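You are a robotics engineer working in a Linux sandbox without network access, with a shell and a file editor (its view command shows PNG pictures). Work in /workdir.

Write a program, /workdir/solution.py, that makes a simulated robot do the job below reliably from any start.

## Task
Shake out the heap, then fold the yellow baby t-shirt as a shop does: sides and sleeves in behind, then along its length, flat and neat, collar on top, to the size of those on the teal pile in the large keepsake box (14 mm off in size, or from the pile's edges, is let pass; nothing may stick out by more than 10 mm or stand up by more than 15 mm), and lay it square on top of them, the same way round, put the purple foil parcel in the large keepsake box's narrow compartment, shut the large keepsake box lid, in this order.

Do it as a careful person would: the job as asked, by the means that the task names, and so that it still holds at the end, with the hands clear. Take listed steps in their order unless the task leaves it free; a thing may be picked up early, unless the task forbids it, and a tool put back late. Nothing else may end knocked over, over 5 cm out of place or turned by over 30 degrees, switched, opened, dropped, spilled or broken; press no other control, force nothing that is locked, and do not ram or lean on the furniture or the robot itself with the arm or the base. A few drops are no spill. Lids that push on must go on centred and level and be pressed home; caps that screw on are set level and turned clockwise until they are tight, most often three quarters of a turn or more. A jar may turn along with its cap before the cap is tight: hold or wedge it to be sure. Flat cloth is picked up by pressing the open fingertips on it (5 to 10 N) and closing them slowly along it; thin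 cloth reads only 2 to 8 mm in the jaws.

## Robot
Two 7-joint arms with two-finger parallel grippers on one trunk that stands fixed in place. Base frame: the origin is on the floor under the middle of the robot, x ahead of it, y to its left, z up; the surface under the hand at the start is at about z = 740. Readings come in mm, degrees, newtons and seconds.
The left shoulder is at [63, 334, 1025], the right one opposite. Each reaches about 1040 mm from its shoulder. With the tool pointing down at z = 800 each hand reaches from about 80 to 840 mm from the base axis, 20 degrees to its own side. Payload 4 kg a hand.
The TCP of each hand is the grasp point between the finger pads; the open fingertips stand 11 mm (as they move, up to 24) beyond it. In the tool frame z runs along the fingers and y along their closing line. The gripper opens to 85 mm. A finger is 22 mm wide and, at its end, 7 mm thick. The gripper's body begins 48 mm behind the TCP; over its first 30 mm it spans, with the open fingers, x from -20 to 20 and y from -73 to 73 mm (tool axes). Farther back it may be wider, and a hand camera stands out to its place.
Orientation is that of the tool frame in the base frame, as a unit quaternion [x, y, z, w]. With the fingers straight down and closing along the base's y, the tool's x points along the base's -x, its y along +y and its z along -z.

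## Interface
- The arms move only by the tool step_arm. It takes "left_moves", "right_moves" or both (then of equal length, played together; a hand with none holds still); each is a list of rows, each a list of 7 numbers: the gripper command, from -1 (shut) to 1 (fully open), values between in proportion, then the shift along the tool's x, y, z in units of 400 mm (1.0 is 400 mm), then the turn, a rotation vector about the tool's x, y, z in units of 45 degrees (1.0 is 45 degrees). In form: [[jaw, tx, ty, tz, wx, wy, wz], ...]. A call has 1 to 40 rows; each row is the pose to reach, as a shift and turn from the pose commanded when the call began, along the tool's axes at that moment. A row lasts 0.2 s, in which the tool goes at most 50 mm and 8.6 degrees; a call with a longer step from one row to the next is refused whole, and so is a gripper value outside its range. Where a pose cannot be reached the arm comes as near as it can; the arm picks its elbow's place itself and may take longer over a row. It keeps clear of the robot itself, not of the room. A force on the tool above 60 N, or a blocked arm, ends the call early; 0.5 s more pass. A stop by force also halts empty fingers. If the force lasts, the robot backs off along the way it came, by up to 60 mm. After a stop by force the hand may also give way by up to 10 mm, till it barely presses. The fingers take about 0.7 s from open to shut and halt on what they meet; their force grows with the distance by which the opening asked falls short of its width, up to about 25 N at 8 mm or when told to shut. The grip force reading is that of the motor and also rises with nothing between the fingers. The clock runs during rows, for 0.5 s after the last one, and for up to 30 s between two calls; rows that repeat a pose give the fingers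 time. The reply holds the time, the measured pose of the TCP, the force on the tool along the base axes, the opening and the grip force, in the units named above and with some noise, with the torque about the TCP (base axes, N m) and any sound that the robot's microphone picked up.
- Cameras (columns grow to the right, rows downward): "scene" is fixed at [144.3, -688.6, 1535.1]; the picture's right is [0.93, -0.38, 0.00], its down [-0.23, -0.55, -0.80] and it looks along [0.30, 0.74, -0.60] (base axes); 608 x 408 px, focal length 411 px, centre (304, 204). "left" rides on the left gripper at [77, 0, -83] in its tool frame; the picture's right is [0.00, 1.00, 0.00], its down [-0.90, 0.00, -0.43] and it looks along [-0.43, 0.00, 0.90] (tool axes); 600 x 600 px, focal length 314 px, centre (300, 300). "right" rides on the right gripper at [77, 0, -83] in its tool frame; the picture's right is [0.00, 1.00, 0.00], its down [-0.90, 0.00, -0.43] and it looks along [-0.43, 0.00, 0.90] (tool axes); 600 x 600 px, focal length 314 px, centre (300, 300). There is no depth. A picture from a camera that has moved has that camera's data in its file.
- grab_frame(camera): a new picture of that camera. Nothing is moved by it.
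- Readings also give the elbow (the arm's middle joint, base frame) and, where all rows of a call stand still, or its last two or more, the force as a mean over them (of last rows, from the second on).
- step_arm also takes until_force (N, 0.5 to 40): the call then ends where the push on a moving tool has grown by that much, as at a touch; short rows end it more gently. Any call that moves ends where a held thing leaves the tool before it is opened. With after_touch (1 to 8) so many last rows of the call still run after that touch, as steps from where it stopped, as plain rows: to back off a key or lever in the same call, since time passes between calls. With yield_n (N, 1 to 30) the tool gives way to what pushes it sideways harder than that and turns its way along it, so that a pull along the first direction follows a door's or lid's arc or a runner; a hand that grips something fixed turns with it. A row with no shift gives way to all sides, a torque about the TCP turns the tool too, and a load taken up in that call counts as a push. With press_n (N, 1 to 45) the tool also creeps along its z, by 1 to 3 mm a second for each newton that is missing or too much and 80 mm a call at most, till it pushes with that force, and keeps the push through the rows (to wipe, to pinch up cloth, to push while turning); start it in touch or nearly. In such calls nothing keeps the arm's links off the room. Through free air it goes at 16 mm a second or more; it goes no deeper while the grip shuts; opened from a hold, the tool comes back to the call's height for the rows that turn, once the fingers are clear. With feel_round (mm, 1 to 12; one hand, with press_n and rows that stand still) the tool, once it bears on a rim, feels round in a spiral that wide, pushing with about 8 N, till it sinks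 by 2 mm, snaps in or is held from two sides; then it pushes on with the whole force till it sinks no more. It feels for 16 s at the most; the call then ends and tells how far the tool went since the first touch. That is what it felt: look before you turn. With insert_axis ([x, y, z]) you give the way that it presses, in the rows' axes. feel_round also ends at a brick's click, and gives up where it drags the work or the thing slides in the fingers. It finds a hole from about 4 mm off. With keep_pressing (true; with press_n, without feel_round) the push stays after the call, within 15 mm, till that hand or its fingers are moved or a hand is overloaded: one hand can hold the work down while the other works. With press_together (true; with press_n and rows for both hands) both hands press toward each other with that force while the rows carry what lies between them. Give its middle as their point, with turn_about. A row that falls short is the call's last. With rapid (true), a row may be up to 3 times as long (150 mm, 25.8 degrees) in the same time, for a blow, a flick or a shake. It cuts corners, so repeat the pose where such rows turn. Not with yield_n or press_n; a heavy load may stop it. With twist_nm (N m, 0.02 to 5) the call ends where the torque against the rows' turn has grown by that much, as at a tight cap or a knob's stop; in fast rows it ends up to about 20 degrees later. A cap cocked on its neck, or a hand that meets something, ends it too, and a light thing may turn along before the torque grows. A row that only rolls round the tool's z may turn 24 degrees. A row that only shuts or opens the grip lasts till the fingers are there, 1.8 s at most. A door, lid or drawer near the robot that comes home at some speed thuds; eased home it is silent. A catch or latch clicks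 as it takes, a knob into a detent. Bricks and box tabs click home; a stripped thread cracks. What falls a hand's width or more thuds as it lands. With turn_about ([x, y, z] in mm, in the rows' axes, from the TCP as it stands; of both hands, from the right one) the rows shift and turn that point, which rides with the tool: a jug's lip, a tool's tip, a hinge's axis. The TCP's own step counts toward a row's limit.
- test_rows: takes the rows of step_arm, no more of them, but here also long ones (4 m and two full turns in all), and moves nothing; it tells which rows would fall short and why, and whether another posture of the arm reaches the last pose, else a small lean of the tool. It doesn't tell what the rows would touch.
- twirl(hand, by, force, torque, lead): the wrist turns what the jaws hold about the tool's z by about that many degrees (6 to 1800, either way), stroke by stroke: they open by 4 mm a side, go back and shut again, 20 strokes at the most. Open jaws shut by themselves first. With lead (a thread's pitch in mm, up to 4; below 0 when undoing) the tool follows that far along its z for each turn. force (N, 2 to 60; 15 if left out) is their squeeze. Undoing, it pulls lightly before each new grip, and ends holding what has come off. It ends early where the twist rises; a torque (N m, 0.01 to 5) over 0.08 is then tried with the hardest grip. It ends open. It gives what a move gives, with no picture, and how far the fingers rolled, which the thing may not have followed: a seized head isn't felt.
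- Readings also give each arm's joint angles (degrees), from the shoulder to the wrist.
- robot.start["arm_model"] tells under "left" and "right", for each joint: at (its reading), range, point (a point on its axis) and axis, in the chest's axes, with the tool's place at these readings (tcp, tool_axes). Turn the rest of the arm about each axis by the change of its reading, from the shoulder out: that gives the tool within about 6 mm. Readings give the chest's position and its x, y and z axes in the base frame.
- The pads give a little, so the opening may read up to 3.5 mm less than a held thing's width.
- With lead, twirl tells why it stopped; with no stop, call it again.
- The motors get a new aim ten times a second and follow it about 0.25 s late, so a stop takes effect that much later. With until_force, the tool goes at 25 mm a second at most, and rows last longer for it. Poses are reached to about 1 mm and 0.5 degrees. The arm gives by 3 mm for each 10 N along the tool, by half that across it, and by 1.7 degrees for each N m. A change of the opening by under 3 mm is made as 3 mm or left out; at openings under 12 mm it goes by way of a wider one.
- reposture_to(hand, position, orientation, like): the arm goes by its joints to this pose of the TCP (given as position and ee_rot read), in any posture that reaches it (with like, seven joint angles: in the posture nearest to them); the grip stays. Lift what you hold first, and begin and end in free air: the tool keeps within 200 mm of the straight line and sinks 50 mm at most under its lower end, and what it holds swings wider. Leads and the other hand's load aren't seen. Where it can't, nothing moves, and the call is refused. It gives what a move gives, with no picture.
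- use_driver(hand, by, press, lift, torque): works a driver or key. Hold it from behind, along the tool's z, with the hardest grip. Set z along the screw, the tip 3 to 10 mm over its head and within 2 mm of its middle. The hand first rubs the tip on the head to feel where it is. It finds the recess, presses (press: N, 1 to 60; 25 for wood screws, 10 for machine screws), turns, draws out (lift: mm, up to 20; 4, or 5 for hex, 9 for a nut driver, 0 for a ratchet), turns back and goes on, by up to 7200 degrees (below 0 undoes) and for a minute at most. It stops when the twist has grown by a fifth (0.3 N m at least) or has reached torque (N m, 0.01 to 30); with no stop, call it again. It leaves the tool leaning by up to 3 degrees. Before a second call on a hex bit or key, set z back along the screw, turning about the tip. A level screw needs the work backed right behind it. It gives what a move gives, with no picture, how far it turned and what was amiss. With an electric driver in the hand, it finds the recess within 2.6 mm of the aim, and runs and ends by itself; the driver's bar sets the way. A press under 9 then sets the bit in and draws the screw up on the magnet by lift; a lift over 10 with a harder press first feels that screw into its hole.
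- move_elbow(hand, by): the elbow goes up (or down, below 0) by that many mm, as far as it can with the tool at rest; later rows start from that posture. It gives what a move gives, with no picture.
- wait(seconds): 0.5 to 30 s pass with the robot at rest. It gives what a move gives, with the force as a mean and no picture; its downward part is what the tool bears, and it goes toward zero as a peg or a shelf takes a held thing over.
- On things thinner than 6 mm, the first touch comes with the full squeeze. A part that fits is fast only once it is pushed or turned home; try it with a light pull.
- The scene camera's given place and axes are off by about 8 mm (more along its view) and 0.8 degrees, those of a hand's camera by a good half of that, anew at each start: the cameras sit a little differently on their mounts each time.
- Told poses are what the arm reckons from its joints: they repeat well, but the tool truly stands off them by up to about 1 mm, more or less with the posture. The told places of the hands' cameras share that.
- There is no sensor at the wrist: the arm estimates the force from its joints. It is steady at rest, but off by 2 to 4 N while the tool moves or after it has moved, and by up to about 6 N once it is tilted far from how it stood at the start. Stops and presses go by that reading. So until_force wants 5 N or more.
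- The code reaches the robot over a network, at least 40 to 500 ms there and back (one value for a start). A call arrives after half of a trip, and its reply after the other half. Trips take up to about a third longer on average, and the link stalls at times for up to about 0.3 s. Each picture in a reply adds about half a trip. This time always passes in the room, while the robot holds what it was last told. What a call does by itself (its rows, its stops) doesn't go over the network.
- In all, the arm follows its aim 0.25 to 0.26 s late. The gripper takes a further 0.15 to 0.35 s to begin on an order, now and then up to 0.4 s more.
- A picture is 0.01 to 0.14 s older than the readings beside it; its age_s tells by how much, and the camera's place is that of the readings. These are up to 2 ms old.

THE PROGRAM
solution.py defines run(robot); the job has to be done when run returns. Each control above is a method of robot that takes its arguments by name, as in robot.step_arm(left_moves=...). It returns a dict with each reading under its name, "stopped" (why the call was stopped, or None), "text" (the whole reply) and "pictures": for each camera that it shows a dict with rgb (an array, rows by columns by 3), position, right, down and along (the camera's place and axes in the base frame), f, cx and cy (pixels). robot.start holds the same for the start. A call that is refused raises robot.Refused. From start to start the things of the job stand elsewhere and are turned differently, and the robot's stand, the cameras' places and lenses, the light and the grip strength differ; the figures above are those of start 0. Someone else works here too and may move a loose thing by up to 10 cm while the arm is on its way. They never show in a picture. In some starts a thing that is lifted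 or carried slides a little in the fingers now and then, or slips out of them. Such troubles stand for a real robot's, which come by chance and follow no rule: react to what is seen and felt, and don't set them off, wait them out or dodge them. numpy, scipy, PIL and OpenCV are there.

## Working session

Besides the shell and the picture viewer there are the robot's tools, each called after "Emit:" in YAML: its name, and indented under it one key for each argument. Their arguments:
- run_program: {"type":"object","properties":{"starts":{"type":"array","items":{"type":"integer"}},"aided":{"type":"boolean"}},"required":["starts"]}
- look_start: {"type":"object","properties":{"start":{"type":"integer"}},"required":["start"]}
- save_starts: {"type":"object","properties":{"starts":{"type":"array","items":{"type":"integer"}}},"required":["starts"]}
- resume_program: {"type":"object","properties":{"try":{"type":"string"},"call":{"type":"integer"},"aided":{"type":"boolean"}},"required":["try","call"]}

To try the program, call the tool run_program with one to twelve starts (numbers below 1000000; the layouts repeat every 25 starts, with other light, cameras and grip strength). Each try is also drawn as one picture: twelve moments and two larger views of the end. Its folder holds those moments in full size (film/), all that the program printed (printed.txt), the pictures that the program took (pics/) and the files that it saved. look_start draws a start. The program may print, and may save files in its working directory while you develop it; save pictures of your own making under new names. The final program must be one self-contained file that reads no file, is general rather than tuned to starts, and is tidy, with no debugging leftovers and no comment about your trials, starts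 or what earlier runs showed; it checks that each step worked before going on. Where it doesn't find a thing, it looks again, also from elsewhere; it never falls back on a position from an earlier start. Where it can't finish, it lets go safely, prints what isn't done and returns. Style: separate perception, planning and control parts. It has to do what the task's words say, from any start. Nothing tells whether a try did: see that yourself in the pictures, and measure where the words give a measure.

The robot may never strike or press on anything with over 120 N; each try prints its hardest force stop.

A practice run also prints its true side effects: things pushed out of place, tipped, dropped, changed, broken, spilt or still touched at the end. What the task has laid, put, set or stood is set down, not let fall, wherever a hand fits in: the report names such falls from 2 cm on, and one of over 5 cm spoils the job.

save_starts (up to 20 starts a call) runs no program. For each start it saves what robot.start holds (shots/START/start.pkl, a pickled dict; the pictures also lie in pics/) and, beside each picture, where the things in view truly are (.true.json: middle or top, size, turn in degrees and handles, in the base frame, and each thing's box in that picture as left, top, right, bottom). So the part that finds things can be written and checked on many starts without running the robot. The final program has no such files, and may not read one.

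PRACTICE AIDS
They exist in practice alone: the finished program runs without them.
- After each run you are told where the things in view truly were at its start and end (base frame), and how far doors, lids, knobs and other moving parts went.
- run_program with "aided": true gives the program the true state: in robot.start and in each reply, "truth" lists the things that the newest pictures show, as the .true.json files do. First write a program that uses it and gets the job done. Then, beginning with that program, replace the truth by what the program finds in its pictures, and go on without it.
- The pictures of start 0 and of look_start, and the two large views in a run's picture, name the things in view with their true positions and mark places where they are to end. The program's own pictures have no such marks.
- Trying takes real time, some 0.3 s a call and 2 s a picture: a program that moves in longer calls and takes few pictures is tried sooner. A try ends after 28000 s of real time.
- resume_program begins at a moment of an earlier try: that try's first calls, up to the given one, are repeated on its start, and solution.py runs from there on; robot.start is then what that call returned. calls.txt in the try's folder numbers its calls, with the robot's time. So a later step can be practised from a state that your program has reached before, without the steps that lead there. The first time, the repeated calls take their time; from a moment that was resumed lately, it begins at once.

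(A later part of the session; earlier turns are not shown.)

```bash
cd /workdir; for d in runs/005*; do echo $d; head -1 $d/printed.txt | cut -c1-50; tail -3 $d/printed.txt | cut -c1-330; done; cat runs/005_start4/printed.txt | cut -c1-330
```

```text
runs/005_start104
[13.9|16] reposture real 16  r[ 529.5 -573.6 1080.
[74.7|497] step 23  real 7  l[ 534.9   99.7 1120.6    0.1   20.     0. ] e[-0.1 -0.3  0.6] F[-2.1, 1.0, -1.2] w85.3 g0.0 r[ 399.3 -349.7 1100.2   90.     0.     0. ] e[-0.7  0.3  0.2] F[0.3, 0.4, 1.1] w85.3 g0.0
      shirt {'centre': [603.0, 96.0, 748.0], 'corners': [[449.0, 216.0, 746.0], [465.0, -45.0, 742.0], [698.0, -75.0, 750.0], [696.0, 284.0, 752.0]], 'top_z': 781.0, 'own_corners': [[465.0, -45.0, 742.0], [449.0, 216.0, 746.0], [697.0, 275.0, 753.0], [679.0, -55.0, 743.0]], 'lies_open': 0.69, 'neck': [601.0, 118.0, 763.0]}
      shirt {'centre': [603.0, 96.0, 748.0], 'corners': [[449.0, 216.0, 746.0], [465.0, -45.0, 742.0], [698.0, -75.0, 750.0], [696.0, 284.0, 752.0]], 'top_z': 781.0, 'own_corners': [[465.0, -45.0, 742.0], [449.0, 216.0, 746.0], [697.0, 275.0, 753.0], [679.0, -55.0, 743.0]], 'lies_open': 0.69, 'neck': [601.0, 118.0, 763.0]}
runs/005_start129
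[3.5|3] reposture real 3  r[ 529.7 -573.  1079.8 -
[62.0|512] step 23  real 5  l[ 535.3  100.6 1119.9   -0.1   20.1   -0. ] e[ 0.3  0.6 -0.1] F[0.1, 0.9, -0.7] w84.9 g0.1 r[ 399.8 -350.7 1100.2   89.8    0.1    0.1] e[-0.2 -0.7  0.2] F[1.7, 0.8, -0.6] w85.1 g0.0
      shirt {'centre': [601.0, 95.0, 748.0], 'corners': [[442.0, 211.0, 748.0], [465.0, -48.0, 742.0], [692.0, -76.0, 745.0], [692.0, 279.0, 749.0]], 'top_z': 778.0, 'own_corners': [[465.0, -48.0, 742.0], [442.0, 211.0, 748.0], [690.0, 276.0, 749.0], [683.0, -58.0, 745.0]], 'lies_open': 0.69, 'neck': [595.0, 116.0, 759.0]}
      shirt {'centre': [601.0, 95.0, 748.0], 'corners': [[442.0, 211.0, 748.0], [465.0, -48.0, 742.0], [692.0, -76.0, 745.0], [692.0, 279.0, 749.0]], 'top_z': 778.0, 'own_corners': [[465.0, -48.0, 742.0], [442.0, 211.0, 748.0], [690.0, 276.0, 749.0], [683.0, -58.0, 745.0]], 'lies_open': 0.69, 'neck': [595.0, 116.0, 759.0]}
runs/005_start154
[2.8|4] reposture real 4  r[ 529.6 -572.9 1080.4 -
[56.0|474] step 23  real 6  l[ 535.   100.3 1120.5   -0.    20.1    0.1] e[-0.   0.3  0.5] F[-0.3, -0.7, -1.3] w85.1 g0.1 r[ 399.5 -350.1 1100.2   90.     0.2    0.1] e[-0.5 -0.1  0.2] F[0.6, 0.9, 3.2] w85.1 g0.1
      shirt {'centre': [605.0, 96.0, 749.0], 'corners': [[447.0, 210.0, 748.0], [469.0, -47.0, 748.0], [701.0, -78.0, 748.0], [692.0, 289.0, 749.0]], 'top_z': 782.0, 'own_corners': [[469.0, -47.0, 748.0], [447.0, 210.0, 748.0], [687.0, 284.0, 756.0], [690.0, -59.0, 744.0]], 'lies_open': 0.69, 'neck': [594.0, 114.0, 761.0]}
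      shirt {'centre': [605.0, 96.0, 749.0], 'corners': [[447.0, 210.0, 748.0], [469.0, -47.0, 748.0], [701.0, -78.0, 748.0], [692.0, 289.0, 749.0]], 'top_z': 782.0, 'own_corners': [[469.0, -47.0, 748.0], [447.0, 210.0, 748.0], [687.0, 284.0, 756.0], [690.0, -59.0, 744.0]], 'lies_open': 0.69, 'neck': [594.0, 114.0, 761.0]}
runs/005_start179
[5.2|6] reposture real 6  r[ 528.1 -573.9 1079.9 -
[67.8|498] step 23  real 8  l[ 535.1  100.5 1120.1    0.1   19.9   -0.1] e[0.1 0.5 0.1] F[1.9, 2.3, 0.1] w84.8 g0.0 r[ 399.6 -349.9 1100.2   89.9    0.     0.2] e[-0.4  0.1  0.2] F[2.2, 2.7, -0.1] w84.8 g0.0
      shirt {'centre': [609.0, 96.0, 747.0], 'corners': [[455.0, 216.0, 748.0], [467.0, -40.0, 743.0], [691.0, -82.0, 747.0], [692.0, 296.0, 748.0]], 'top_z': 775.0, 'own_corners': [[467.0, -40.0, 743.0], [455.0, 216.0, 748.0], [686.0, 292.0, 754.0], [678.0, -63.0, 744.0]], 'lies_open': 0.68, 'neck': [585.0, 114.0, 760.0]}
      shirt {'centre': [609.0, 96.0, 747.0], 'corners': [[455.0, 216.0, 748.0], [467.0, -40.0, 743.0], [691.0, -82.0, 747.0], [692.0, 296.0, 748.0]], 'top_z': 775.0, 'own_corners': [[467.0, -40.0, 743.0], [455.0, 216.0, 748.0], [686.0, 292.0, 754.0], [678.0, -63.0, 744.0]], 'lies_open': 0.68, 'neck': [585.0, 114.0, 760.0]}
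runs/005_start204
[14.3|17] reposture real 17  r[ 529.2 -573.5 1080.
[65.2|445] step 23  real 5  l[ 534.8   99.7 1120.6    0.1   19.9   -0.2] e[-0.2 -0.3  0.6] F[-0.1, 1.0, 0.4] w85.2 g0.1 r[ 399.5 -350.5 1100.5   90.    -0.1    0.2] e[-0.5 -0.5  0.5] F[0.9, 0.5, 0.3] w85.2 g0.0
      shirt {'centre': [599.0, 90.0, 748.0], 'corners': [[436.0, 199.0, 747.0], [466.0, -49.0, 742.0], [705.0, -77.0, 746.0], [683.0, 288.0, 750.0]], 'top_z': 778.0, 'own_corners': [[467.0, -41.0, 748.0], [436.0, 199.0, 747.0], [675.0, 282.0, 743.0], [692.0, -66.0, 745.0]], 'lies_open': 0.7, 'neck': [593.0, 111.0, 764.0]}
      shirt {'centre': [599.0, 90.0, 748.0], 'corners': [[436.0, 199.0, 747.0], [466.0, -49.0, 742.0], [705.0, -77.0, 746.0], [683.0, 288.0, 750.0]], 'top_z': 778.0, 'own_corners': [[467.0, -41.0, 748.0], [436.0, 199.0, 747.0], [675.0, 282.0, 743.0], [692.0, -66.0, 745.0]], 'lies_open': 0.7, 'neck': [593.0, 111.0, 764.0]}
runs/005_start229
[3.4|4] reposture real 4  r[ 528.2 -573.2 1079.8 -
[52.2|439] step 23  real 12  l[ 535.   100.6 1120.4   -0.    20.     0. ] e[0.  0.6 0.4] F[-0.2, 0.3, 0.2] w85.3 g0.0 r[ 399.6 -349.8 1100.5   89.8    0.2    0.3] e[-0.4  0.2  0.5] F[-0.7, 0.4, 0.8] w85.3 g0.1
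      shirt {'centre': [606.0, 96.0, 748.0], 'corners': [[440.0, 204.0, 748.0], [468.0, -54.0, 743.0], [697.0, -75.0, 749.0], [690.0, 274.0, 746.0]], 'top_z': 788.0, 'own_corners': [[468.0, -54.0, 743.0], [440.0, 204.0, 748.0], [687.0, 271.0, 755.0], [684.0, -55.0, 743.0]], 'lies_open': 0.7, 'neck': [682.0, 136.0, 743.0]}
      shirt {'centre': [606.0, 96.0, 748.0], 'corners': [[440.0, 204.0, 748.0], [468.0, -54.0, 743.0], [697.0, -75.0, 749.0], [690.0, 274.0, 746.0]], 'top_z': 788.0, 'own_corners': [[468.0, -54.0, 743.0], [440.0, 204.0, 748.0], [687.0, 271.0, 755.0], [684.0, -55.0, 743.0]], 'lies_open': 0.7, 'neck': [682.0, 136.0, 743.0]}
runs/005_start254
[3.5|4] reposture real 4  r[ 527.7 -573.7 1079.7 -
[56.6|457] step 23  real 5  l[ 534.9   99.7 1120.2    0.1   20.    -0.2] e[-0.1 -0.3  0.2] F[-0.3, 0.5, -0.8] w84.8 g0.0 r[ 399.9 -349.6 1100.3   89.8   -0.1    0.1] e[-0.1  0.4  0.3] F[-0.2, 2.0, -0.7] w85.2 g0.1
      shirt {'centre': [605.0, 98.0, 748.0], 'corners': [[453.0, 218.0, 748.0], [467.0, -40.0, 747.0], [698.0, -72.0, 748.0], [700.0, 282.0, 749.0]], 'top_z': 782.0, 'own_corners': [[467.0, -40.0, 747.0], [453.0, 218.0, 748.0], [699.0, 274.0, 751.0], [686.0, -52.0, 744.0]], 'lies_open': 0.67, 'neck': [592.0, 120.0, 761.0]}
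      shirt {'centre': [605.0, 98.0, 748.0], 'corners': [[453.0, 218.0, 748.0], [467.0, -40.0, 747.0], [698.0, -72.0, 748.0], [700.0, 282.0, 749.0]], 'top_z': 782.0, 'own_corners': [[467.0, -40.0, 747.0], [453.0, 218.0, 748.0], [699.0, 274.0, 751.0], [686.0, -52.0, 744.0]], 'lies_open': 0.67, 'neck': [592.0, 120.0, 761.0]}
runs/005_start279
[4.5|5] reposture real 5  r[ 529.5 -573.4 1079.2 -
[52.8|457] step 23  real 13  l[ 535.3  100.6 1120.7    0.3   19.9    0.2] e[0.3 0.6 0.7] F[1.1, 1.0, -0.5] w85.1 g0.1 r[ 399.4 -350.  1100.4   90.2    0.    -0.2] e[-0.6  0.   0.4] F[0.8, 1.8, -0.6] w85.1 g0.0
      shirt {'centre': [598.0, 92.0, 748.0], 'corners': [[437.0, 201.0, 745.0], [464.0, -54.0, 749.0], [703.0, -69.0, 746.0], [683.0, 283.0, 749.0]], 'top_z': 777.0, 'own_corners': [[464.0, -54.0, 749.0], [437.0, 201.0, 745.0], [680.0, 278.0, 757.0], [679.0, -56.0, 743.0]], 'lies_open': 0.69, 'neck': [592.0, 118.0, 765.0]}
      shirt {'centre': [598.0, 92.0, 748.0], 'corners': [[437.0, 201.0, 745.0], [464.0, -54.0, 749.0], [703.0, -69.0, 746.0], [683.0, 283.0, 749.0]], 'top_z': 777.0, 'own_corners': [[464.0, -54.0, 749.0], [437.0, 201.0, 745.0], [680.0, 278.0, 757.0], [679.0, -56.0, 743.0]], 'lies_open': 0.69, 'neck': [592.0, 118.0, 765.0]}
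runs/005_start29
[3.6|5] reposture real 5  r[ 529.8 -573.5 1079.4 -
[62.6|532] step 23  real 7  l[ 535.   100.3 1120.6    0.1   20.    -0.2] e[0.  0.3 0.6] F[-0.4, -1.1, 0.0] w84.8 g0.0 r[ 399.4 -350.3 1099.9   89.8   -0.1    0.2] e[-0.6 -0.3 -0.1] F[-0.8, 1.8, -1.1] w85.2 g0.0
      shirt {'centre': [607.0, 100.0, 747.0], 'corners': [[450.0, 223.0, 747.0], [464.0, -38.0, 742.0], [690.0, -86.0, 751.0], [698.0, 290.0, 744.0]], 'top_z': 778.0, 'own_corners': [[464.0, -38.0, 742.0], [450.0, 223.0, 747.0], [697.0, 281.0, 746.0], [686.0, -67.0, 748.0]], 'lies_open': 0.68, 'neck': [586.0, 108.0, 751.0]}
      shirt {'centre': [607.0, 100.0, 747.0], 'corners': [[450.0, 223.0, 747.0], [464.0, -38.0, 742.0], [690.0, -86.0, 751.0], [698.0, 290.0, 744.0]], 'top_z': 778.0, 'own_corners': [[464.0, -38.0, 742.0], [450.0, 223.0, 747.0], [697.0, 281.0, 746.0], [686.0, -67.0, 748.0]], 'lies_open': 0.68, 'neck': [586.0, 108.0, 751.0]}
runs/005_start4
[14.4|14] reposture real 14  r[ 529.2 -573.3 1080.
[66.6|507] step 23  real 7  l[ 535.2  100.8 1120.6    0.2   20.     0.2] e[0.2 0.8 0.6] F[-1.1, -1.1, -2.3] w85.2 g0.1 r[ 399.9 -350.5 1100.4   89.9    0.     0.2] e[-0.1 -0.5  0.4] F[1.7, 2.6, 2.6] w84.7 g0.0
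      shirt {'centre': [605.0, 95.0, 747.0], 'corners': [[444.0, 211.0, 746.0], [467.0, -49.0, 742.0], [696.0, -82.0, 747.0], [684.0, 293.0, 752.0]], 'top_z': 777.0, 'own_corners': [[467.0, -49.0, 742.0], [444.0, 211.0, 746.0], [685.0, 285.0, 752.0], [688.0, -65.0, 744.0]], 'lies_open': 0.7, 'neck': [589.0, 110.0, 756.0]}
      shirt {'centre': [605.0, 95.0, 747.0], 'corners': [[444.0, 211.0, 746.0], [467.0, -49.0, 742.0], [696.0, -82.0, 747.0], [684.0, 293.0, 752.0]], 'top_z': 777.0, 'own_corners': [[467.0, -49.0, 742.0], [444.0, 211.0, 746.0], [685.0, 285.0, 752.0], [688.0, -65.0, 744.0]], 'lies_open': 0.7, 'neck': [589.0, 110.0, 756.0]}
runs/005_start54
[3.0|5] reposture real 5  r[ 529.2 -573.6 1079.7 -
[55.5|502] step 23  real 6  l[ 535.1  100.  1120.6    0.3   20.     0.1] e[0.1 0.  0.6] F[1.2, 2.6, 0.4] w84.7 g0.1 r[ 400.1 -350.7 1100.1   89.8    0.1    0.2] e[ 0.1 -0.7  0.1] F[-0.7, 0.7, 0.2] w85.1 g0.0
      shirt {'centre': [518.0, -39.0, 750.0], 'corners': [[372.0, 27.0, 745.0], [369.0, -152.0, 762.0], [705.0, -81.0, 751.0], [679.0, -20.0, 759.0]], 'top_z': 777.0, 'own_corners': [[497.0, 39.0, 745.0], [368.0, -143.0, 766.0], [356.0, -19.0, 754.0], [693.0, -61.0, 752.0]], 'lies_open': 0.43, 'neck': [532.0, 10.0, 748.0]}
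      shirt {'centre': [518.0, -39.0, 750.0], 'corners': [[372.0, 27.0, 745.0], [369.0, -152.0, 762.0], [705.0, -81.0, 751.0], [679.0, -20.0, 759.0]], 'top_z': 777.0, 'own_corners': [[497.0, 39.0, 745.0], [368.0, -143.0, 766.0], [356.0, -19.0, 754.0], [693.0, -61.0, 752.0]], 'lies_open': 0.43, 'neck': [532.0, 10.0, 748.0]}
runs/005_start79
[3.1|4] reposture real 4  r[ 530.  -573.5 1079.8 -
[53.6|505] step 23  real 6  l[ 534.9  100.1 1120.3    0.1   20.     0.3] e[-0.1  0.1  0.3] F[1.3, 1.5, -0.6] w84.8 g0.0 r[ 399.6 -350.4 1100.3   89.8    0.2   -0. ] e[-0.4 -0.4  0.3] F[1.5, 0.5, 1.5] w85.2 g0.1
      shirt {'centre': [605.0, 102.0, 747.0], 'corners': [[462.0, -18.0, 743.0], [682.0, -88.0, 753.0], [675.0, 284.0, 746.0], [479.0, 243.0, 745.0]], 'top_z': 776.0, 'own_corners': [[462.0, -18.0, 743.0], [479.0, 243.0, 745.0], [674.0, 275.0, 747.0], [672.0, -71.0, 741.0]], 'lies_open': 0.64, 'neck': [556.0, 101.0, 758.0]}
      shirt {'centre': [605.0, 102.0, 747.0], 'corners': [[462.0, -18.0, 743.0], [682.0, -88.0, 753.0], [675.0, 284.0, 746.0], [479.0, 243.0, 745.0]], 'top_z': 776.0, 'own_corners': [[462.0, -18.0, 743.0], [479.0, 243.0, 745.0], [674.0, 275.0, 747.0], [672.0, -71.0, 741.0]], 'lies_open': 0.64, 'neck': [556.0, 101.0, 758.0]}
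[14.4|14] reposture real 14  r[ 529.2 -573.3 1080.1 -138.7    0.1    0. ] e[-0.2  0.3  0.1] F[-2.1, 2.0, 0.1] w85.2 g0.0
      [ -27.5   30.9    0.2   54.1   -0.1   95.  -111.2] True [ -27.5   30.8    0.2   54.2   -0.2   95.  -111. ]
[17.9|19] reposture real 5  l[ 449.6  330.  1080.2  -90.    -0.1   -0.2] e[-0.4 -0.   0.2] F[-0.6, -1.2, -1.1] w85.2 g0.0
      [-0.6 10.5 -0.5 84.   0.1 85.5 90.1] True [ 0.6 10.5  1.1 84.1 -0.4 85.5 90.6]
[20.1|22] step 7  real 3  r[ 609.6 -573.6  900.6 -138.7   -0.3    0. ] e[ 0.1 -0.   0.6] F[0.8, 0.2, -0.2] w40.3 g0.1 l[ 449.8  299.9 1000.1  -90.2   -0.3  -45.3] e[-0.2 -0.1  0.1] F[-1.3, 1.5, -2.6] w85.2 g0.1
[24.8|56] step 13  real 35  r[ 610.4 -573.   743.3 -138.7    0.     0. ] e[0.9 0.6 4.8] F[-1.2, 1.9, 8.4] w4.1 g13.7
[34.3|186] step 40  real 124  r[ 469.    41.  1290.4   90.1   19.    51.5] e[-1.   1.   0.4] F[2.1, -0.8, 1.8] w3.6 g23.1 l[470.4 259.9 939.7 -90.2  -0.4 -90. ] e[ 0.4 -0.1 -0.3] F[-3.4, 3.6, -3.3] w85.2 g0.0
[36.1|201] step 5  real 15  r[ 469.9   40.4 1290.1   90.    18.9   51.7] e[-0.1  0.4  0.1] F[2.9, -0.2, 1.2] w3.6 g23.2 l[470.3 260.  940.  -90.2  -0.4 -90. ] e[0.3 0.  0. ] F[-3.2, 3.6, -3.4] w85.2 g0.1
      shirt {'centre': [479.0, 58.0, 1115.0], 'corners': [[408.0, 28.0, 1034.0], [557.0, 28.0, 1001.0], [528.0, 121.0, 985.0], [415.0, 109.0, 1078.0]], 'top_z': 1310.0, 'own_corners': [[424.0, 114.0, 1078.0], [487.0, 22.0, 939.0], [478.0, 95.0, 949.0], [471.0, 41.0, 1285.0]], 'lies_open': 0.15, 'neck': [436.0, 116.0, 1135.0]}
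      shirt {'centre': [477.0, 55.0, 1115.0], 'corners': [[405.0, 29.0, 1040.0], [554.0, 20.0, 1009.0], [525.0, 107.0, 983.0], [431.0, 121.0, 1182.0]], 'top_z': 1310.0, 'own_corners': [[422.0, 111.0, 1078.0], [490.0, 16.0, 940.0], [469.0, 86.0, 949.0], [471.0, 41.0, 1285.0]], 'lies_open': 0.15, 'neck': [434.0, 114.0, 1134.0]}
[39.1|230] step 3  real 15  l[468.8 157.6 967.1 -90.    0.  -90. ] e[-0.2 -0.4  0.1] F[-4.0, 4.0, -3.3] w60.5 g0.1
      shirt {'centre': [476.0, 55.0, 1115.0], 'corners': [[407.0, 22.0, 1034.0], [550.0, 21.0, 1008.0], [523.0, 110.0, 983.0], [431.0, 121.0, 1182.0]], 'top_z': 1310.0, 'own_corners': [[422.0, 111.0, 1078.0], [485.0, 14.0, 940.0], [468.0, 87.0, 949.0], [471.0, 41.0, 1285.0]], 'lies_open': 0.15, 'neck': [434.0, 113.0, 1134.0]}
[41.2|251] step 4  real 16  l[468.8  67.8 966.8 -90.    0.  -90. ] e[-0.2 -0.2 -0.2] F[-4.5, 3.2, -4.1] w60.5 g0.1
      shirt {'centre': [477.0, 54.0, 1115.0], 'corners': [[403.0, 34.0, 1040.0], [550.0, 13.0, 1009.0], [528.0, 97.0, 981.0], [433.0, 123.0, 1182.0]], 'top_z': 1310.0, 'own_corners': [[425.0, 115.0, 1078.0], [485.0, 11.0, 940.0], [474.0, 83.0, 948.0], [471.0, 41.0, 1285.0]], 'lies_open': 0.15, 'neck': [437.0, 116.0, 1135.0]}
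[43.8|276] step 2  real 21  l[468.8  68.1 967.  -89.8   0.4 -90. ] e[-0.2  0.1  0. ] F[-4.5, 3.1, -4.1] w2.4 g22.8
      shirt {'centre': [475.0, 52.0, 1115.0], 'corners': [[402.0, 27.0, 1041.0], [551.0, 16.0, 1009.0], [559.0, 37.0, 1012.0], [430.0, 120.0, 1182.0]], 'top_z': 1310.0, 'own_corners': [[419.0, 109.0, 1078.0], [487.0, 11.0, 940.0], [468.0, 82.0, 950.0], [471.0, 41.0, 1285.0]], 'lies_open': 0.14, 'neck': [432.0, 112.0, 1134.0]}
D 324.2128930193863
[47.5|325] step 12  real 44  l[ 384.7  262.3 1150.3  -90.    -0.2  -20.2] e[-0.3  0.2  0.3] F[-1.0, -0.9, -1.4] w2.4 g22.9 r[ 384.8  -62.1 1150.5   89.8   -0.1   20. ] e[-0.2  0.   0.5] F[3.2, 0.5, 1.8] w3.6 g22.4
      shirt {'centre': [387.0, 96.0, 1061.0], 'corners': [[382.0, 282.0, 1150.0], [383.0, -85.0, 1157.0], [385.0, -83.0, 1163.0], [389.0, 289.0, 1157.0]], 'top_z': 1172.0, 'own_corners': [[377.0, -23.0, 915.0], [403.0, 214.0, 909.0], [384.0, 283.0, 1157.0], [384.0, -64.0, 1145.0]], 'lies_open': 0.3, 'neck': [314.0, 105.0, 1076.0
      shirt {'centre': [387.0, 96.0, 1061.0], 'corners': [[382.0, 282.0, 1150.0], [383.0, -85.0, 1157.0], [385.0, -83.0, 1163.0], [389.0, 289.0, 1157.0]], 'top_z': 1172.0, 'own_corners': [[383.0, -23.0, 915.0], [395.0, 215.0, 909.0], [384.0, 283.0, 1157.0], [384.0, -64.0, 1145.0]], 'lies_open': 0.3, 'neck': [315.0, 105.0, 1075.0
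[51.4|383] step 8 {'rapid': True} real 45  l[ 384.7  262.3 1149.8  -90.1   -0.2  -19.9] e[-0.3  0.2 -0.2] F[-0.4, -0.3, -2.7] w2.4 g23.1 r[ 384.3  -61.9 1150.1   89.9    0.    20. ] e[-0.7  0.2  0.1] F[0.6, -0.2, 0.0] w3.6 g22.9
      shirt {'centre': [386.0, 96.0, 1059.0], 'corners': [[382.0, 282.0, 1151.0], [383.0, -85.0, 1157.0], [385.0, -82.0, 1162.0], [388.0, 289.0, 1157.0]], 'top_z': 1171.0, 'own_corners': [[396.0, -29.0, 914.0], [411.0, 211.0, 907.0], [384.0, 284.0, 1157.0], [384.0, -64.0, 1145.0]], 'lies_open': 0.28, 'neck': [320.0, 110.0, 1072.
[57.4|466] step 23  real 77  l[695.6 262.1 750.5 -90.1  -0.2 -19.9] e[0.6 0.  0.5] F[0.8, 0.4, -1.4] w2.4 g22.6 r[694.9 -60.9 755.3  89.7  13.5  21.4] e[-0.1  1.2  5.3] F[-4.7, -0.3, 10.1] w3.6 g23.1
      shirt {'centre': [607.0, 95.0, 748.0], 'corners': [[444.0, 211.0, 746.0], [467.0, -49.0, 742.0], [693.0, -82.0, 754.0], [695.0, 290.0, 759.0]], 'top_z': 777.0, 'own_corners': [[467.0, -49.0, 742.0], [444.0, 211.0, 746.0], [694.0, 283.0, 757.0], [695.0, -62.0, 750.0]], 'lies_open': 0.7, 'neck': [594.0, 111.0, 762.0]}
[59.9|494] step 1  real 22  l[694.7 261.9 749.9 -90.1  -0.2 -19.9] e[-0.3 -0.2 -0.1] F[0.7, 0.2, -1.6] w45.1 g0.0 r[694.9 -60.2 753.6  89.4  13.9  21.1] e[-0.1  1.9  3.6] F[0.4, 0.6, -1.1] w44.4 g0.1
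[61.1|500] step 2  real 6  l[694.7 262.3 810.  -90.1  -0.2 -19.9] e[-0.3  0.2  0. ] F[-0.2, 0.2, -3.8] w45.1 g0.0 r[694.9 -61.9 810.1  89.9  12.4  21.6] e[-0.1  0.3  0.1] F[0.9, -0.6, 0.2] w44.9 g0.1
[66.6|507] step 23  real 7  l[ 535.2  100.8 1120.6    0.2   20.     0.2] e[0.2 0.8 0.6] F[-1.1, -1.1, -2.3] w85.2 g0.1 r[ 399.9 -350.5 1100.4   89.9    0.     0.2] e[-0.1 -0.5  0.4] F[1.7, 2.6, 2.6] w84.7 g0.0
      shirt {'centre': [605.0, 95.0, 747.0], 'corners': [[444.0, 211.0, 746.0], [467.0, -49.0, 742.0], [696.0, -82.0, 747.0], [684.0, 293.0, 752.0]], 'top_z': 777.0, 'own_corners': [[467.0, -49.0, 742.0], [444.0, 211.0, 746.0], [685.0, 285.0, 752.0], [688.0, -65.0, 744.0]], 'lies_open': 0.7, 'neck': [589.0, 110.0, 756.0]}
      shirt {'centre': [605.0, 95.0, 747.0], 'corners': [[444.0, 211.0, 746.0], [467.0, -49.0, 742.0], [696.0, -82.0, 747.0], [684.0, 293.0, 752.0]], 'top_z': 777.0, 'own_corners': [[467.0, -49.0, 742.0], [444.0, 211.0, 746.0], [685.0, 285.0, 752.0], [688.0, -65.0, 744.0]], 'lies_open': 0.7, 'neck': [589.0, 110.0, 756.0]}
```

```bash
cd /workdir; ls; ls dev runs; cat dev/ctl.py; cat dev/kin.py; cat dev/geo.py
```

```text
dev
pics
runs
shots
solution.py
start0
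view
dev:
__pycache__
ctl.py
geo.py
kin.py
mont.py
summ.py
t1.py
t2.py
t3.py

runs:
003_start0
004_start17
004_start22
004_start4
004_start6
005_start104
005_start129
005_start154
005_start179
005_start204
005_start229
005_start254
005_start279
005_start29
005_start4
005_start54
005_start79
import numpy as np, time, json, pickle, os, re
from scipy.spatial.transform import Rotation as Rot
from kin import Kin
np.set_printoptions(precision=1,suppress=True,linewidth=200)
HANDS=('left','right'); TIP=24.0
def wrap(a): return (a+180)%360-180
def hdir(a): return np.array([np.cos(np.radians(a)),np.sin(np.radians(a)),0.])
def azim(v): return np.degrees(np.arctan2(v[1],v[0]))
def P(p,psi,lean=0.,ld=0.): return np.r_[p,psi,lean*hdir(ld)[:2]].astype(float)
def rot(x): return Rot.from_rotvec([x[5],-x[4],0],degrees=True)*Rot.from_euler('z',x[3]+180,degrees=True)*Rot.from_quat([0,1,0,0])
def tcp(x): return x[:3]-TIP*rot(x).apply([0,0,1])
def up(x,dz): return x+np.array([0,0,dz,0,0,0])
def at(x,p): return np.r_[p,x[3:]]
def J(mm): return float(np.clip(mm/42.5-1,-1,1))
def ext(w): return 24-13*(w/85)**2.6
def startno(): return int(re.search(r'start(\d+)',os.getcwd()).group(1))
class Arms:
    def __init__(s,robot):
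        s.r=robot; s.last=robot.start; s.t0=time.time()
        st=robot.start if 'arm_model' in robot.start else pickle.load(open('/workdir/shots/0/start.pkl','rb'))
        s.K={h:Kin(st,h) for h in HANDS}
        s.w={h:(s.last[h+'_gripper_width'] if s.last[h+'_grip_force']<1.5 else 0.) for h in HANDS}
        s.x={}; s.sync()
    def q(s,h): return np.array(s.last[h+'_joint angles'])
    def measured(s,h):
        R=Rot.from_quat(s.last[h+'_ee_rot']); z=R.apply([0,0,1]); p=np.array(s.last[h+'_position'])+TIP*z
        lean=np.degrees(np.arccos(np.clip(-z[2],-1,1))); x=P(p,0,lean,azim(z))
        x[3]=azim((Rot.from_rotvec([x[5],-x[4],0],degrees=True).inv()*R).apply([1,0,0]))
        phi=s.phi(h,x); g=phi+s.q(h)[6]*(1 if h=='right' else -1)
        x[3]=g+wrap(x[3]-g); return x
    def phi(s,h,x): return azim(x[:3]-333*rot(x).apply([0,0,1])-s.K[h].shoulder)
    def unwrap(s,h,x):
        x=np.array(x,float); phi=s.phi(h,x); x[3]=phi+wrap(x[3]-phi); return x
    def sync(s,hands=HANDS):
        for h in hands: s.x[h]=s.measured(h)
    def solve(s,h,x):
        sg=1 if h=='right' else -1; phi=s.phi(h,x)
        return s.K[h].ik(tcp(x),rot(x).as_matrix(),[sg*phi,35,0,70,0,70,sg*wrap(x[3]-phi)])
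    def track(s,h,xs,q=None):
        q=s.q(h) if q is None else q
        for i,x in enumerate(xs):
            q,ok=s.K[h].ik(tcp(x),rot(x).as_matrix(),q,iters=12,margin=0.5)
            if not ok: return q,i
        return q,None
    def row(s,h,x,w):
        R0=rot(s.x[h]); d=R0.inv().apply(tcp(x)-tcp(s.x[h]))/400; r=(R0.inv()*rot(x)).as_rotvec(degrees=True)/45
        return [J(w)]+[float(v) for v in d]+[float(v) for v in r]
    def play(s,paths,**kw):
        n=max(len(v) for v in paths.values())
        paths={h:list(v)+[v[-1]]*(n-len(v)) for h,v in paths.items()}
        for h,v in paths.items():
            q,bad=s.track(h,[x for x,_ in v])
            if bad is not None: print('   !! model: row',bad,'of',n,h,'unreachable',q,v[bad][0])
        for i in range(0,n,40):
            a={h+'_moves':[s.row(h,*x) for x in v[i:i+40]] for h,v in paths.items()}
            t=time.time(); s.last=s.r.step_arm(**a,**kw)
            short=[l for l in s.last['text'].split('\n') if 'reach' in l or 'sound' in l or 'short' in l or 'left the' in l]
            for h,v in paths.items(): s.x[h],s.w[h]=v[i:i+40][-1]
            s.log('step %d %s real %.0f'%(min(40,n-i),kw or '',time.time()-t),paths.keys())
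            if short: print('   !!',short)
            if s.last['stopped'] or any('reach' in l for l in short):
                s.sync(paths.keys()); break
        return s.last
    def log(s,m,hands=HANDS):
        L=s.last
        print('[%.1f|%.0f] %s'%(L['t'],time.time()-s.t0,m),'STOP '+str(L['stopped']) if L['stopped'] else '',*['%s%s e%s F%s w%.1f g%.1f'%(h[0],s.measured(h),(s.measured(h)-s.x[h])[:3],L[h+'_ft_force'],L[h+'_gripper_width'],L[h+'_grip_force']) for h in hands],flush=True)
    @staticmethod
    def count(a,b,speed,rspeed):
        ang=np.hypot(abs(b[3]-a[3]),np.linalg.norm(b[4:]-a[4:]))
        return int(max(1,np.ceil((np.linalg.norm(b[:3]-a[:3])+0.4*np.linalg.norm(b[4:]-a[4:]))/speed),np.ceil(ang*1.04/rspeed)))
    def rows(s,ways,speed=40,rspeed=7.5,w=None,hold=0):
        K=len(next(iter(ways.values()))); cur={h:s.x[h] for h in ways}; out={h:[] for h in ways}
        for k in range(K):
            n=max(s.count(cur[h],ways[h][k],speed,rspeed) for h in ways)
            for h in ways:
                ww=s.w[h] if w is None else (w.get(h,s.w[h]) if isinstance(w,dict) else w)
                out[h]+=[(cur[h]+(ways[h][k]-cur[h])*(i+1)/n,ww) for i in range(n)]; cur[h]=ways[h][k]
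        return {h:v+[v[-1]]*hold for h,v in out.items()}
    def go(s,ways,speed=40,rspeed=7.5,w=None,hold=0,**kw): return s.play(s.rows(ways,speed,rspeed,w,hold),**kw)
    def repost(s,h,x):
        x=s.unwrap(h,x); q,ok=s.solve(h,x); t=time.time()
        s.last=s.r.reposture_to(hand=h,position=tcp(x).tolist(),orientation=rot(x).as_quat().tolist(),like=q.tolist())
        s.x[h]=x; s.log('reposture real %.0f'%(time.time()-t),[h]); print('     ',q,ok,s.q(h))
    def travel(s,ways,w=None,**kw):
        ways={h:[s.unwrap(h,x) for x in v] for h,v in ways.items()}
        for h in ways:
            q,bad=s.track(h,[x for x,_ in s.rows({h:ways[h]})[h]])
            if bad is not None:
                k=max(0,len(ways[h])-2); s.repost(h,ways[h][k]); ways[h]=[ways[h][k]]*(k+1)+ways[h][k+1:]
        return s.go(ways,w=w,**kw)
    def pic(s,cam):
        s.lastpic=s.r.grab_frame(camera=cam); return s.lastpic['pictures'][cam]
    def truth(s,name,r=None):
        for t in (r or s.last).get('truth',[]):
            if t['name']==name: return t
    def shirt(s,cam):
        s.pic(cam); t=s.truth('yellow baby t-shirt',s.lastpic)
        print('      shirt',t and {k:t[k] for k in t if k not in('name','box')}); return t
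    def pinch(s,goals,w=40,press=2.5,steps=(28,16,0),slide=None):
        """goals: pose with z = surface; hands stand above"""
        def low(x,ww,extra=0):
            lean=np.radians(np.linalg.norm(x[4:])); z=rot(x).apply([0,0,1])
            return at(x,x[:3]+z*(24-ext(ww))+[0,0,11*np.sin(lean)-press+extra])
        r=s.rows({h:[low(x,w,25)] for h,x in goals.items()},w=w)
        for h,x in goals.items():
            r[h]+=[(low(x,w,e),w) for e in (14,7,3,0,0)]
            for ww in steps:
                sl=np.zeros(6)
                if slide: sl[:3]=slide[h]*(w-ww)/w
                r[h].append((low(x,ww)+sl,ww))
            r[h].append(r[h][-1])
        return s.play(r)
import numpy as np
from scipy.spatial.transform import Rotation as Rot
def skew(a): return np.array([[0,-a[2],a[1]],[a[2],0,-a[0]],[-a[1],a[0],0]])
def rotvec(R):
    v=np.array([R[2,1]-R[1,2],R[0,2]-R[2,0],R[1,0]-R[0,1]])/2; s=np.linalg.norm(v); c=(np.trace(R)-1)/2
    if c<-0.99: return Rot.from_matrix(R).as_rotvec()
    return v*(np.arctan2(s,c)/s) if s>1e-9 else v
class Kin:
    def __init__(s,start,hand):
        m=start['arm_model'][hand]; C=np.array(start['chest axes'],float).T; o=np.array(start['chest position'],float)
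        s.at=np.array(m['at']); s.lo,s.hi=np.array(m['range']).T
        s.pt=np.array(m['point'])@C.T+o; ax=np.array(m['axis'])@C.T; s.ax=ax/np.linalg.norm(ax,axis=1)[:,None]
        s.tcp=C@np.array(m['tcp'])+o; s.R0=Rot.from_matrix(C@np.array(m['tool_axes']).T).as_matrix()
        s.K=[skew(a) for a in s.ax]; s.K2=[k@k for k in s.K]; s.shoulder=s.pt[1]; s.hand=hand
    def fk(s,q):
        d=np.radians(np.asarray(q)-s.at); R=np.eye(3); t=np.zeros(3); P=np.empty((7,3)); A=np.empty((7,3))
        for i in range(7):
            P[i]=R@s.pt[i]+t; A[i]=R@s.ax[i]
            R=R@(np.eye(3)+np.sin(d[i])*s.K[i]+(1-np.cos(d[i]))*s.K2[i]); t=P[i]-R@s.pt[i]
        return R@s.tcp+t,R@s.R0,P,A
    def ik(s,p,R,q,iters=40,margin=3):
        q=np.array(q,float)
        for it in range(iters):
            p0,R0,P,A=s.fk(q); e=np.r_[(p-p0)/300,rotvec(R@R0.T)]
            n=np.linalg.norm(e)
            if n<5e-4: break
            Jm=np.vstack([np.cross(A,p0-P).T/300,A.T]); e=e*min(1,0.4/n)
            free=np.ones(7)
            for _ in range(3):
                Jf=Jm*free; dq=np.degrees(Jf.T@np.linalg.solve(Jf@Jf.T+1e-3*np.eye(6),e))
                stuck=((q>=s.hi-margin-1e-6)&(dq>0))|((q<=s.lo+margin+1e-6)&(dq<0))
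                if not stuck.any(): break
                free[stuck]=0
            q=np.clip(q+dq,s.lo+margin,s.hi-margin)
        return q,n<3e-3
import numpy as np, cv2, pickle, json
def project(p,P):
    P=np.asarray(P,float)-np.asarray(p['position'])
    z=P@np.asarray(p['along'])
    return np.stack([p['cx']+p['f']*(P@np.asarray(p['right']))/z,p['cy']+p['f']*(P@np.asarray(p['down']))/z],-1)
def backproject(p,uv,z):
    uv=np.asarray(uv,float)
    d=np.asarray(p['along'])+((uv[...,:1]-p['cx'])/p['f'])*np.asarray(p['right'])+((uv[...,1:2]-p['cy'])/p['f'])*np.asarray(p['down'])
    o=np.asarray(p['position'])
    return o+d*((z-o[2])/d[...,2:3])
def ortho(p,c,half,z,res=1.0,yaw=0):
    # picture with +x (rotated by yaw) up, +y left
    hx,hy=(half,half) if np.isscalar(half) else half
    a=np.arange(hx,-hx,-res); b=np.arange(hy,-hy,-res)
    A,B=np.meshgrid(a,b,indexing='ij')
    cs,sn=np.cos(np.radians(yaw)),np.sin(np.radians(yaw))
    P=np.stack([c[0]+cs*A-sn*B,c[1]+sn*A+cs*B,np.full_like(A,z)],-1)
    uv=project(p,P).astype(np.float32)
    return cv2.remap(np.ascontiguousarray(p['rgb'][...,::-1]),uv[...,0]-.5,uv[...,1]-.5,cv2.INTER_CUBIC)
def load(s):
    st=pickle.load(open(f'/workdir/shots/{s}/start.pkl','rb'))
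    T={}
    for c in ['scene','left','right']:
        for t in json.load(open(f'/workdir/shots/{s}/pics/000_{c}.true.json'))['things']:
            T.setdefault(t['name'],t)
    return st,T
def loadpic(f):
    p=json.load(open(f[:-4]+'.json')); p['rgb']=cv2.imread(f)[...,::-1].copy(); 
    for k in ['position','right','down','along']: p[k]=np.array(p[k])
    return p
```

```bash
cd /workdir; cat solution.py; ls runs/005_start4/pics runs/005_start4/film; cat dev/mont.py
```

```text
import sys,os; sys.path.insert(0,'/workdir/dev')
from ctl import *
def run(robot):
    A=Arms(robot); V=startno()//25
    EDGE,YC=345,100
    t=A.truth('yellow baby t-shirt'); c=np.array(t['centre']); hy=azim(np.array(t['neck'])-c)
    u,v=hdir(hy),hdir(hy+90)
    g=c+u*2+v*92; g[2]=741
    psi=hy+20-90
    A.repost('right',P([g[0]-80,g[1],1080],psi))
    A.repost('left',P([450,330,1080],-90))
    A.travel({'right':[P([g[0],g[1],900],psi)],'left':[P([450,300,1000],-90,45,-90)]},w={'right':40})
    A.pinch({'right':P(g,psi)},w=40)
    A.pic('right')
    H=P([470,40,1290],90,55,70)
    A.go({'right':[P([g[0]-20,g[1],900],psi),P([450,g[1]+30,1200],psi+80,30,-10),P([430,-250,1290],30,55,40),H],
          'left':[A.x['left'],P([470,300,1000],-90,60,-90),P([470,280,980],-90,80,-90),P([470,260,940],-90,90,-90)]},speed=48,hold=5)
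    t=A.shirt('left'); A.pic('scene'); t=A.shirt('left')
    o=np.array(t['own_corners']); tip=o[2]+[0,0,18]
    depth=[18,28,10][V%3]
    G=P(tip+[0,-depth,0],-90,90,-90)
    A.go({'left':[at(G,G[:3]+[0,90,0])]},w=60); A.shirt('left')
    A.go({'left':[G]},speed=25); A.shirt('left')
    A.play({'left':[(G,0)]*2}); A.shirt('left')
    D=np.linalg.norm(A.x['left'][:3]-A.x['right'][:3]); print('D',D)
    D+=[0,-15][V//3%2]
    x0=EDGE+40
    L=P([x0,YC+D/2,1150],-90,20,-90); R=P([x0,YC-D/2,1150],90,20,90)
    mid={h:(A.x[h]+X)/2 for h,X in (('left',L),('right',R))}
    A.go({'left':[mid['left'],L],'right':[mid['right'],R]},hold=2)
    A.shirt('scene'); A.shirt('left')
    sh=[(0,0,-60),(0,0,40),(0,0,-60),(0,0,40),(0,0,-60),(0,0,0),(0,0,0)] if V%2 else [(50,0,0),(50,0,0),(-50,0,0),(50,0,0),(-50,0,0),(50,0,0),(0,0,0),(0,0,0)]
    A.play({h:[(at(X,X[:3]+d),0) for d in sh] for h,X in (('left',L),('right',R))},rapid=True)
    A.shirt('scene')
    if V<6: way=[(EDGE-40,1100),(EDGE-40,980),(EDGE+60,860),(EDGE+200,800),(EDGE+340,765),(EDGE+350,750)]
    else: way=[(EDGE-10,1100),(EDGE+10,1030),(EDGE+270,790),(EDGE+340,765),(EDGE+350,750)]
    A.go({'left':[P([x,YC+D/2,z],-90,20,-90) for x,z in way],'right':[P([x,YC-D/2,z],90,25,60) for x,z in way]},speed=35)
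    A.shirt('scene')
    A.play({h:[(A.x[h],45)] for h in HANDS})
    A.go({h:[up(A.x[h],60)] for h in HANDS})
    A.travel({'left':[P([600,YC+100,1100],-90),P([EDGE+190,YC,1120],0,0,0)+[0,0,0,0,20,0]],'right':[P([500,-150,1100],90),P([400,-350,1100],90)]},w=85)
    A.shirt('left'); A.shirt('scene')
runs/005_start4/film:
00_0s.png
01_14s.png
02_20s.png
03_34s.png
04_37s.png
05_44s.png
06_48s.png
07_52s.png
08_57s.png
09_67s.png
10_67s.png
11_68s.png

runs/005_start4/pics:
000_left.json
000_left.png
000_right.json
000_right.png
000_scene.json
000_scene.png
007_right.json
007_right.png
012_left.json
012_left.png
013_scene.json
013_scene.png
014_left.json
014_left.png
016_left.json
016_left.png
018_left.json
018_left.png
021_left.json
021_left.png
023_scene.json
023_scene.png
024_left.json
024_left.png
026_scene.json
026_scene.png
029_scene.json
029_scene.png
034_left.json
034_left.png
035_scene.json
035_scene.png
import cv2,numpy as np,sys
def montage(files,cols,out,scale=1.0,labels=None):
    ims=[]
    for i,f in enumerate(files):
        im=cv2.imread(f) if isinstance(f,str) else f
        im=cv2.resize(im,None,fx=scale,fy=scale,interpolation=cv2.INTER_AREA if scale<1 else cv2.INTER_CUBIC)
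        lab=labels[i] if labels else (f if isinstance(f,str) else str(i))
        cv2.putText(im,str(lab)[-40:],(3,14),cv2.FONT_HERSHEY_SIMPLEX,0.45,(0,0,255),1)
        ims.append(im)
    h=max(i.shape[0] for i in ims); w=max(i.shape[1] for i in ims)
    rows=(len(ims)+cols-1)//cols
    M=np.zeros((rows*h,cols*w,3),np.uint8)
    for i,im in enumerate(ims):
        M[i//cols*h:i//cols*h+im.shape[0],i%cols*w:i%cols*w+im.shape[1]]=im
    cv2.imwrite(out,M)
if __name__=='__main__':
    montage(sys.argv[4:],int(sys.argv[2]),sys.argv[1],float(sys.argv[3]))
```

```bash
cd /workdir; python3 dev/mont.py view/a.png 4 0.7 $(for s in 4 29 54 79 104 129 154 179 204 229 254 279; do ls runs/005_start$s/pics/*_left.png | tail -1; done)
```

```text
(no output)
```

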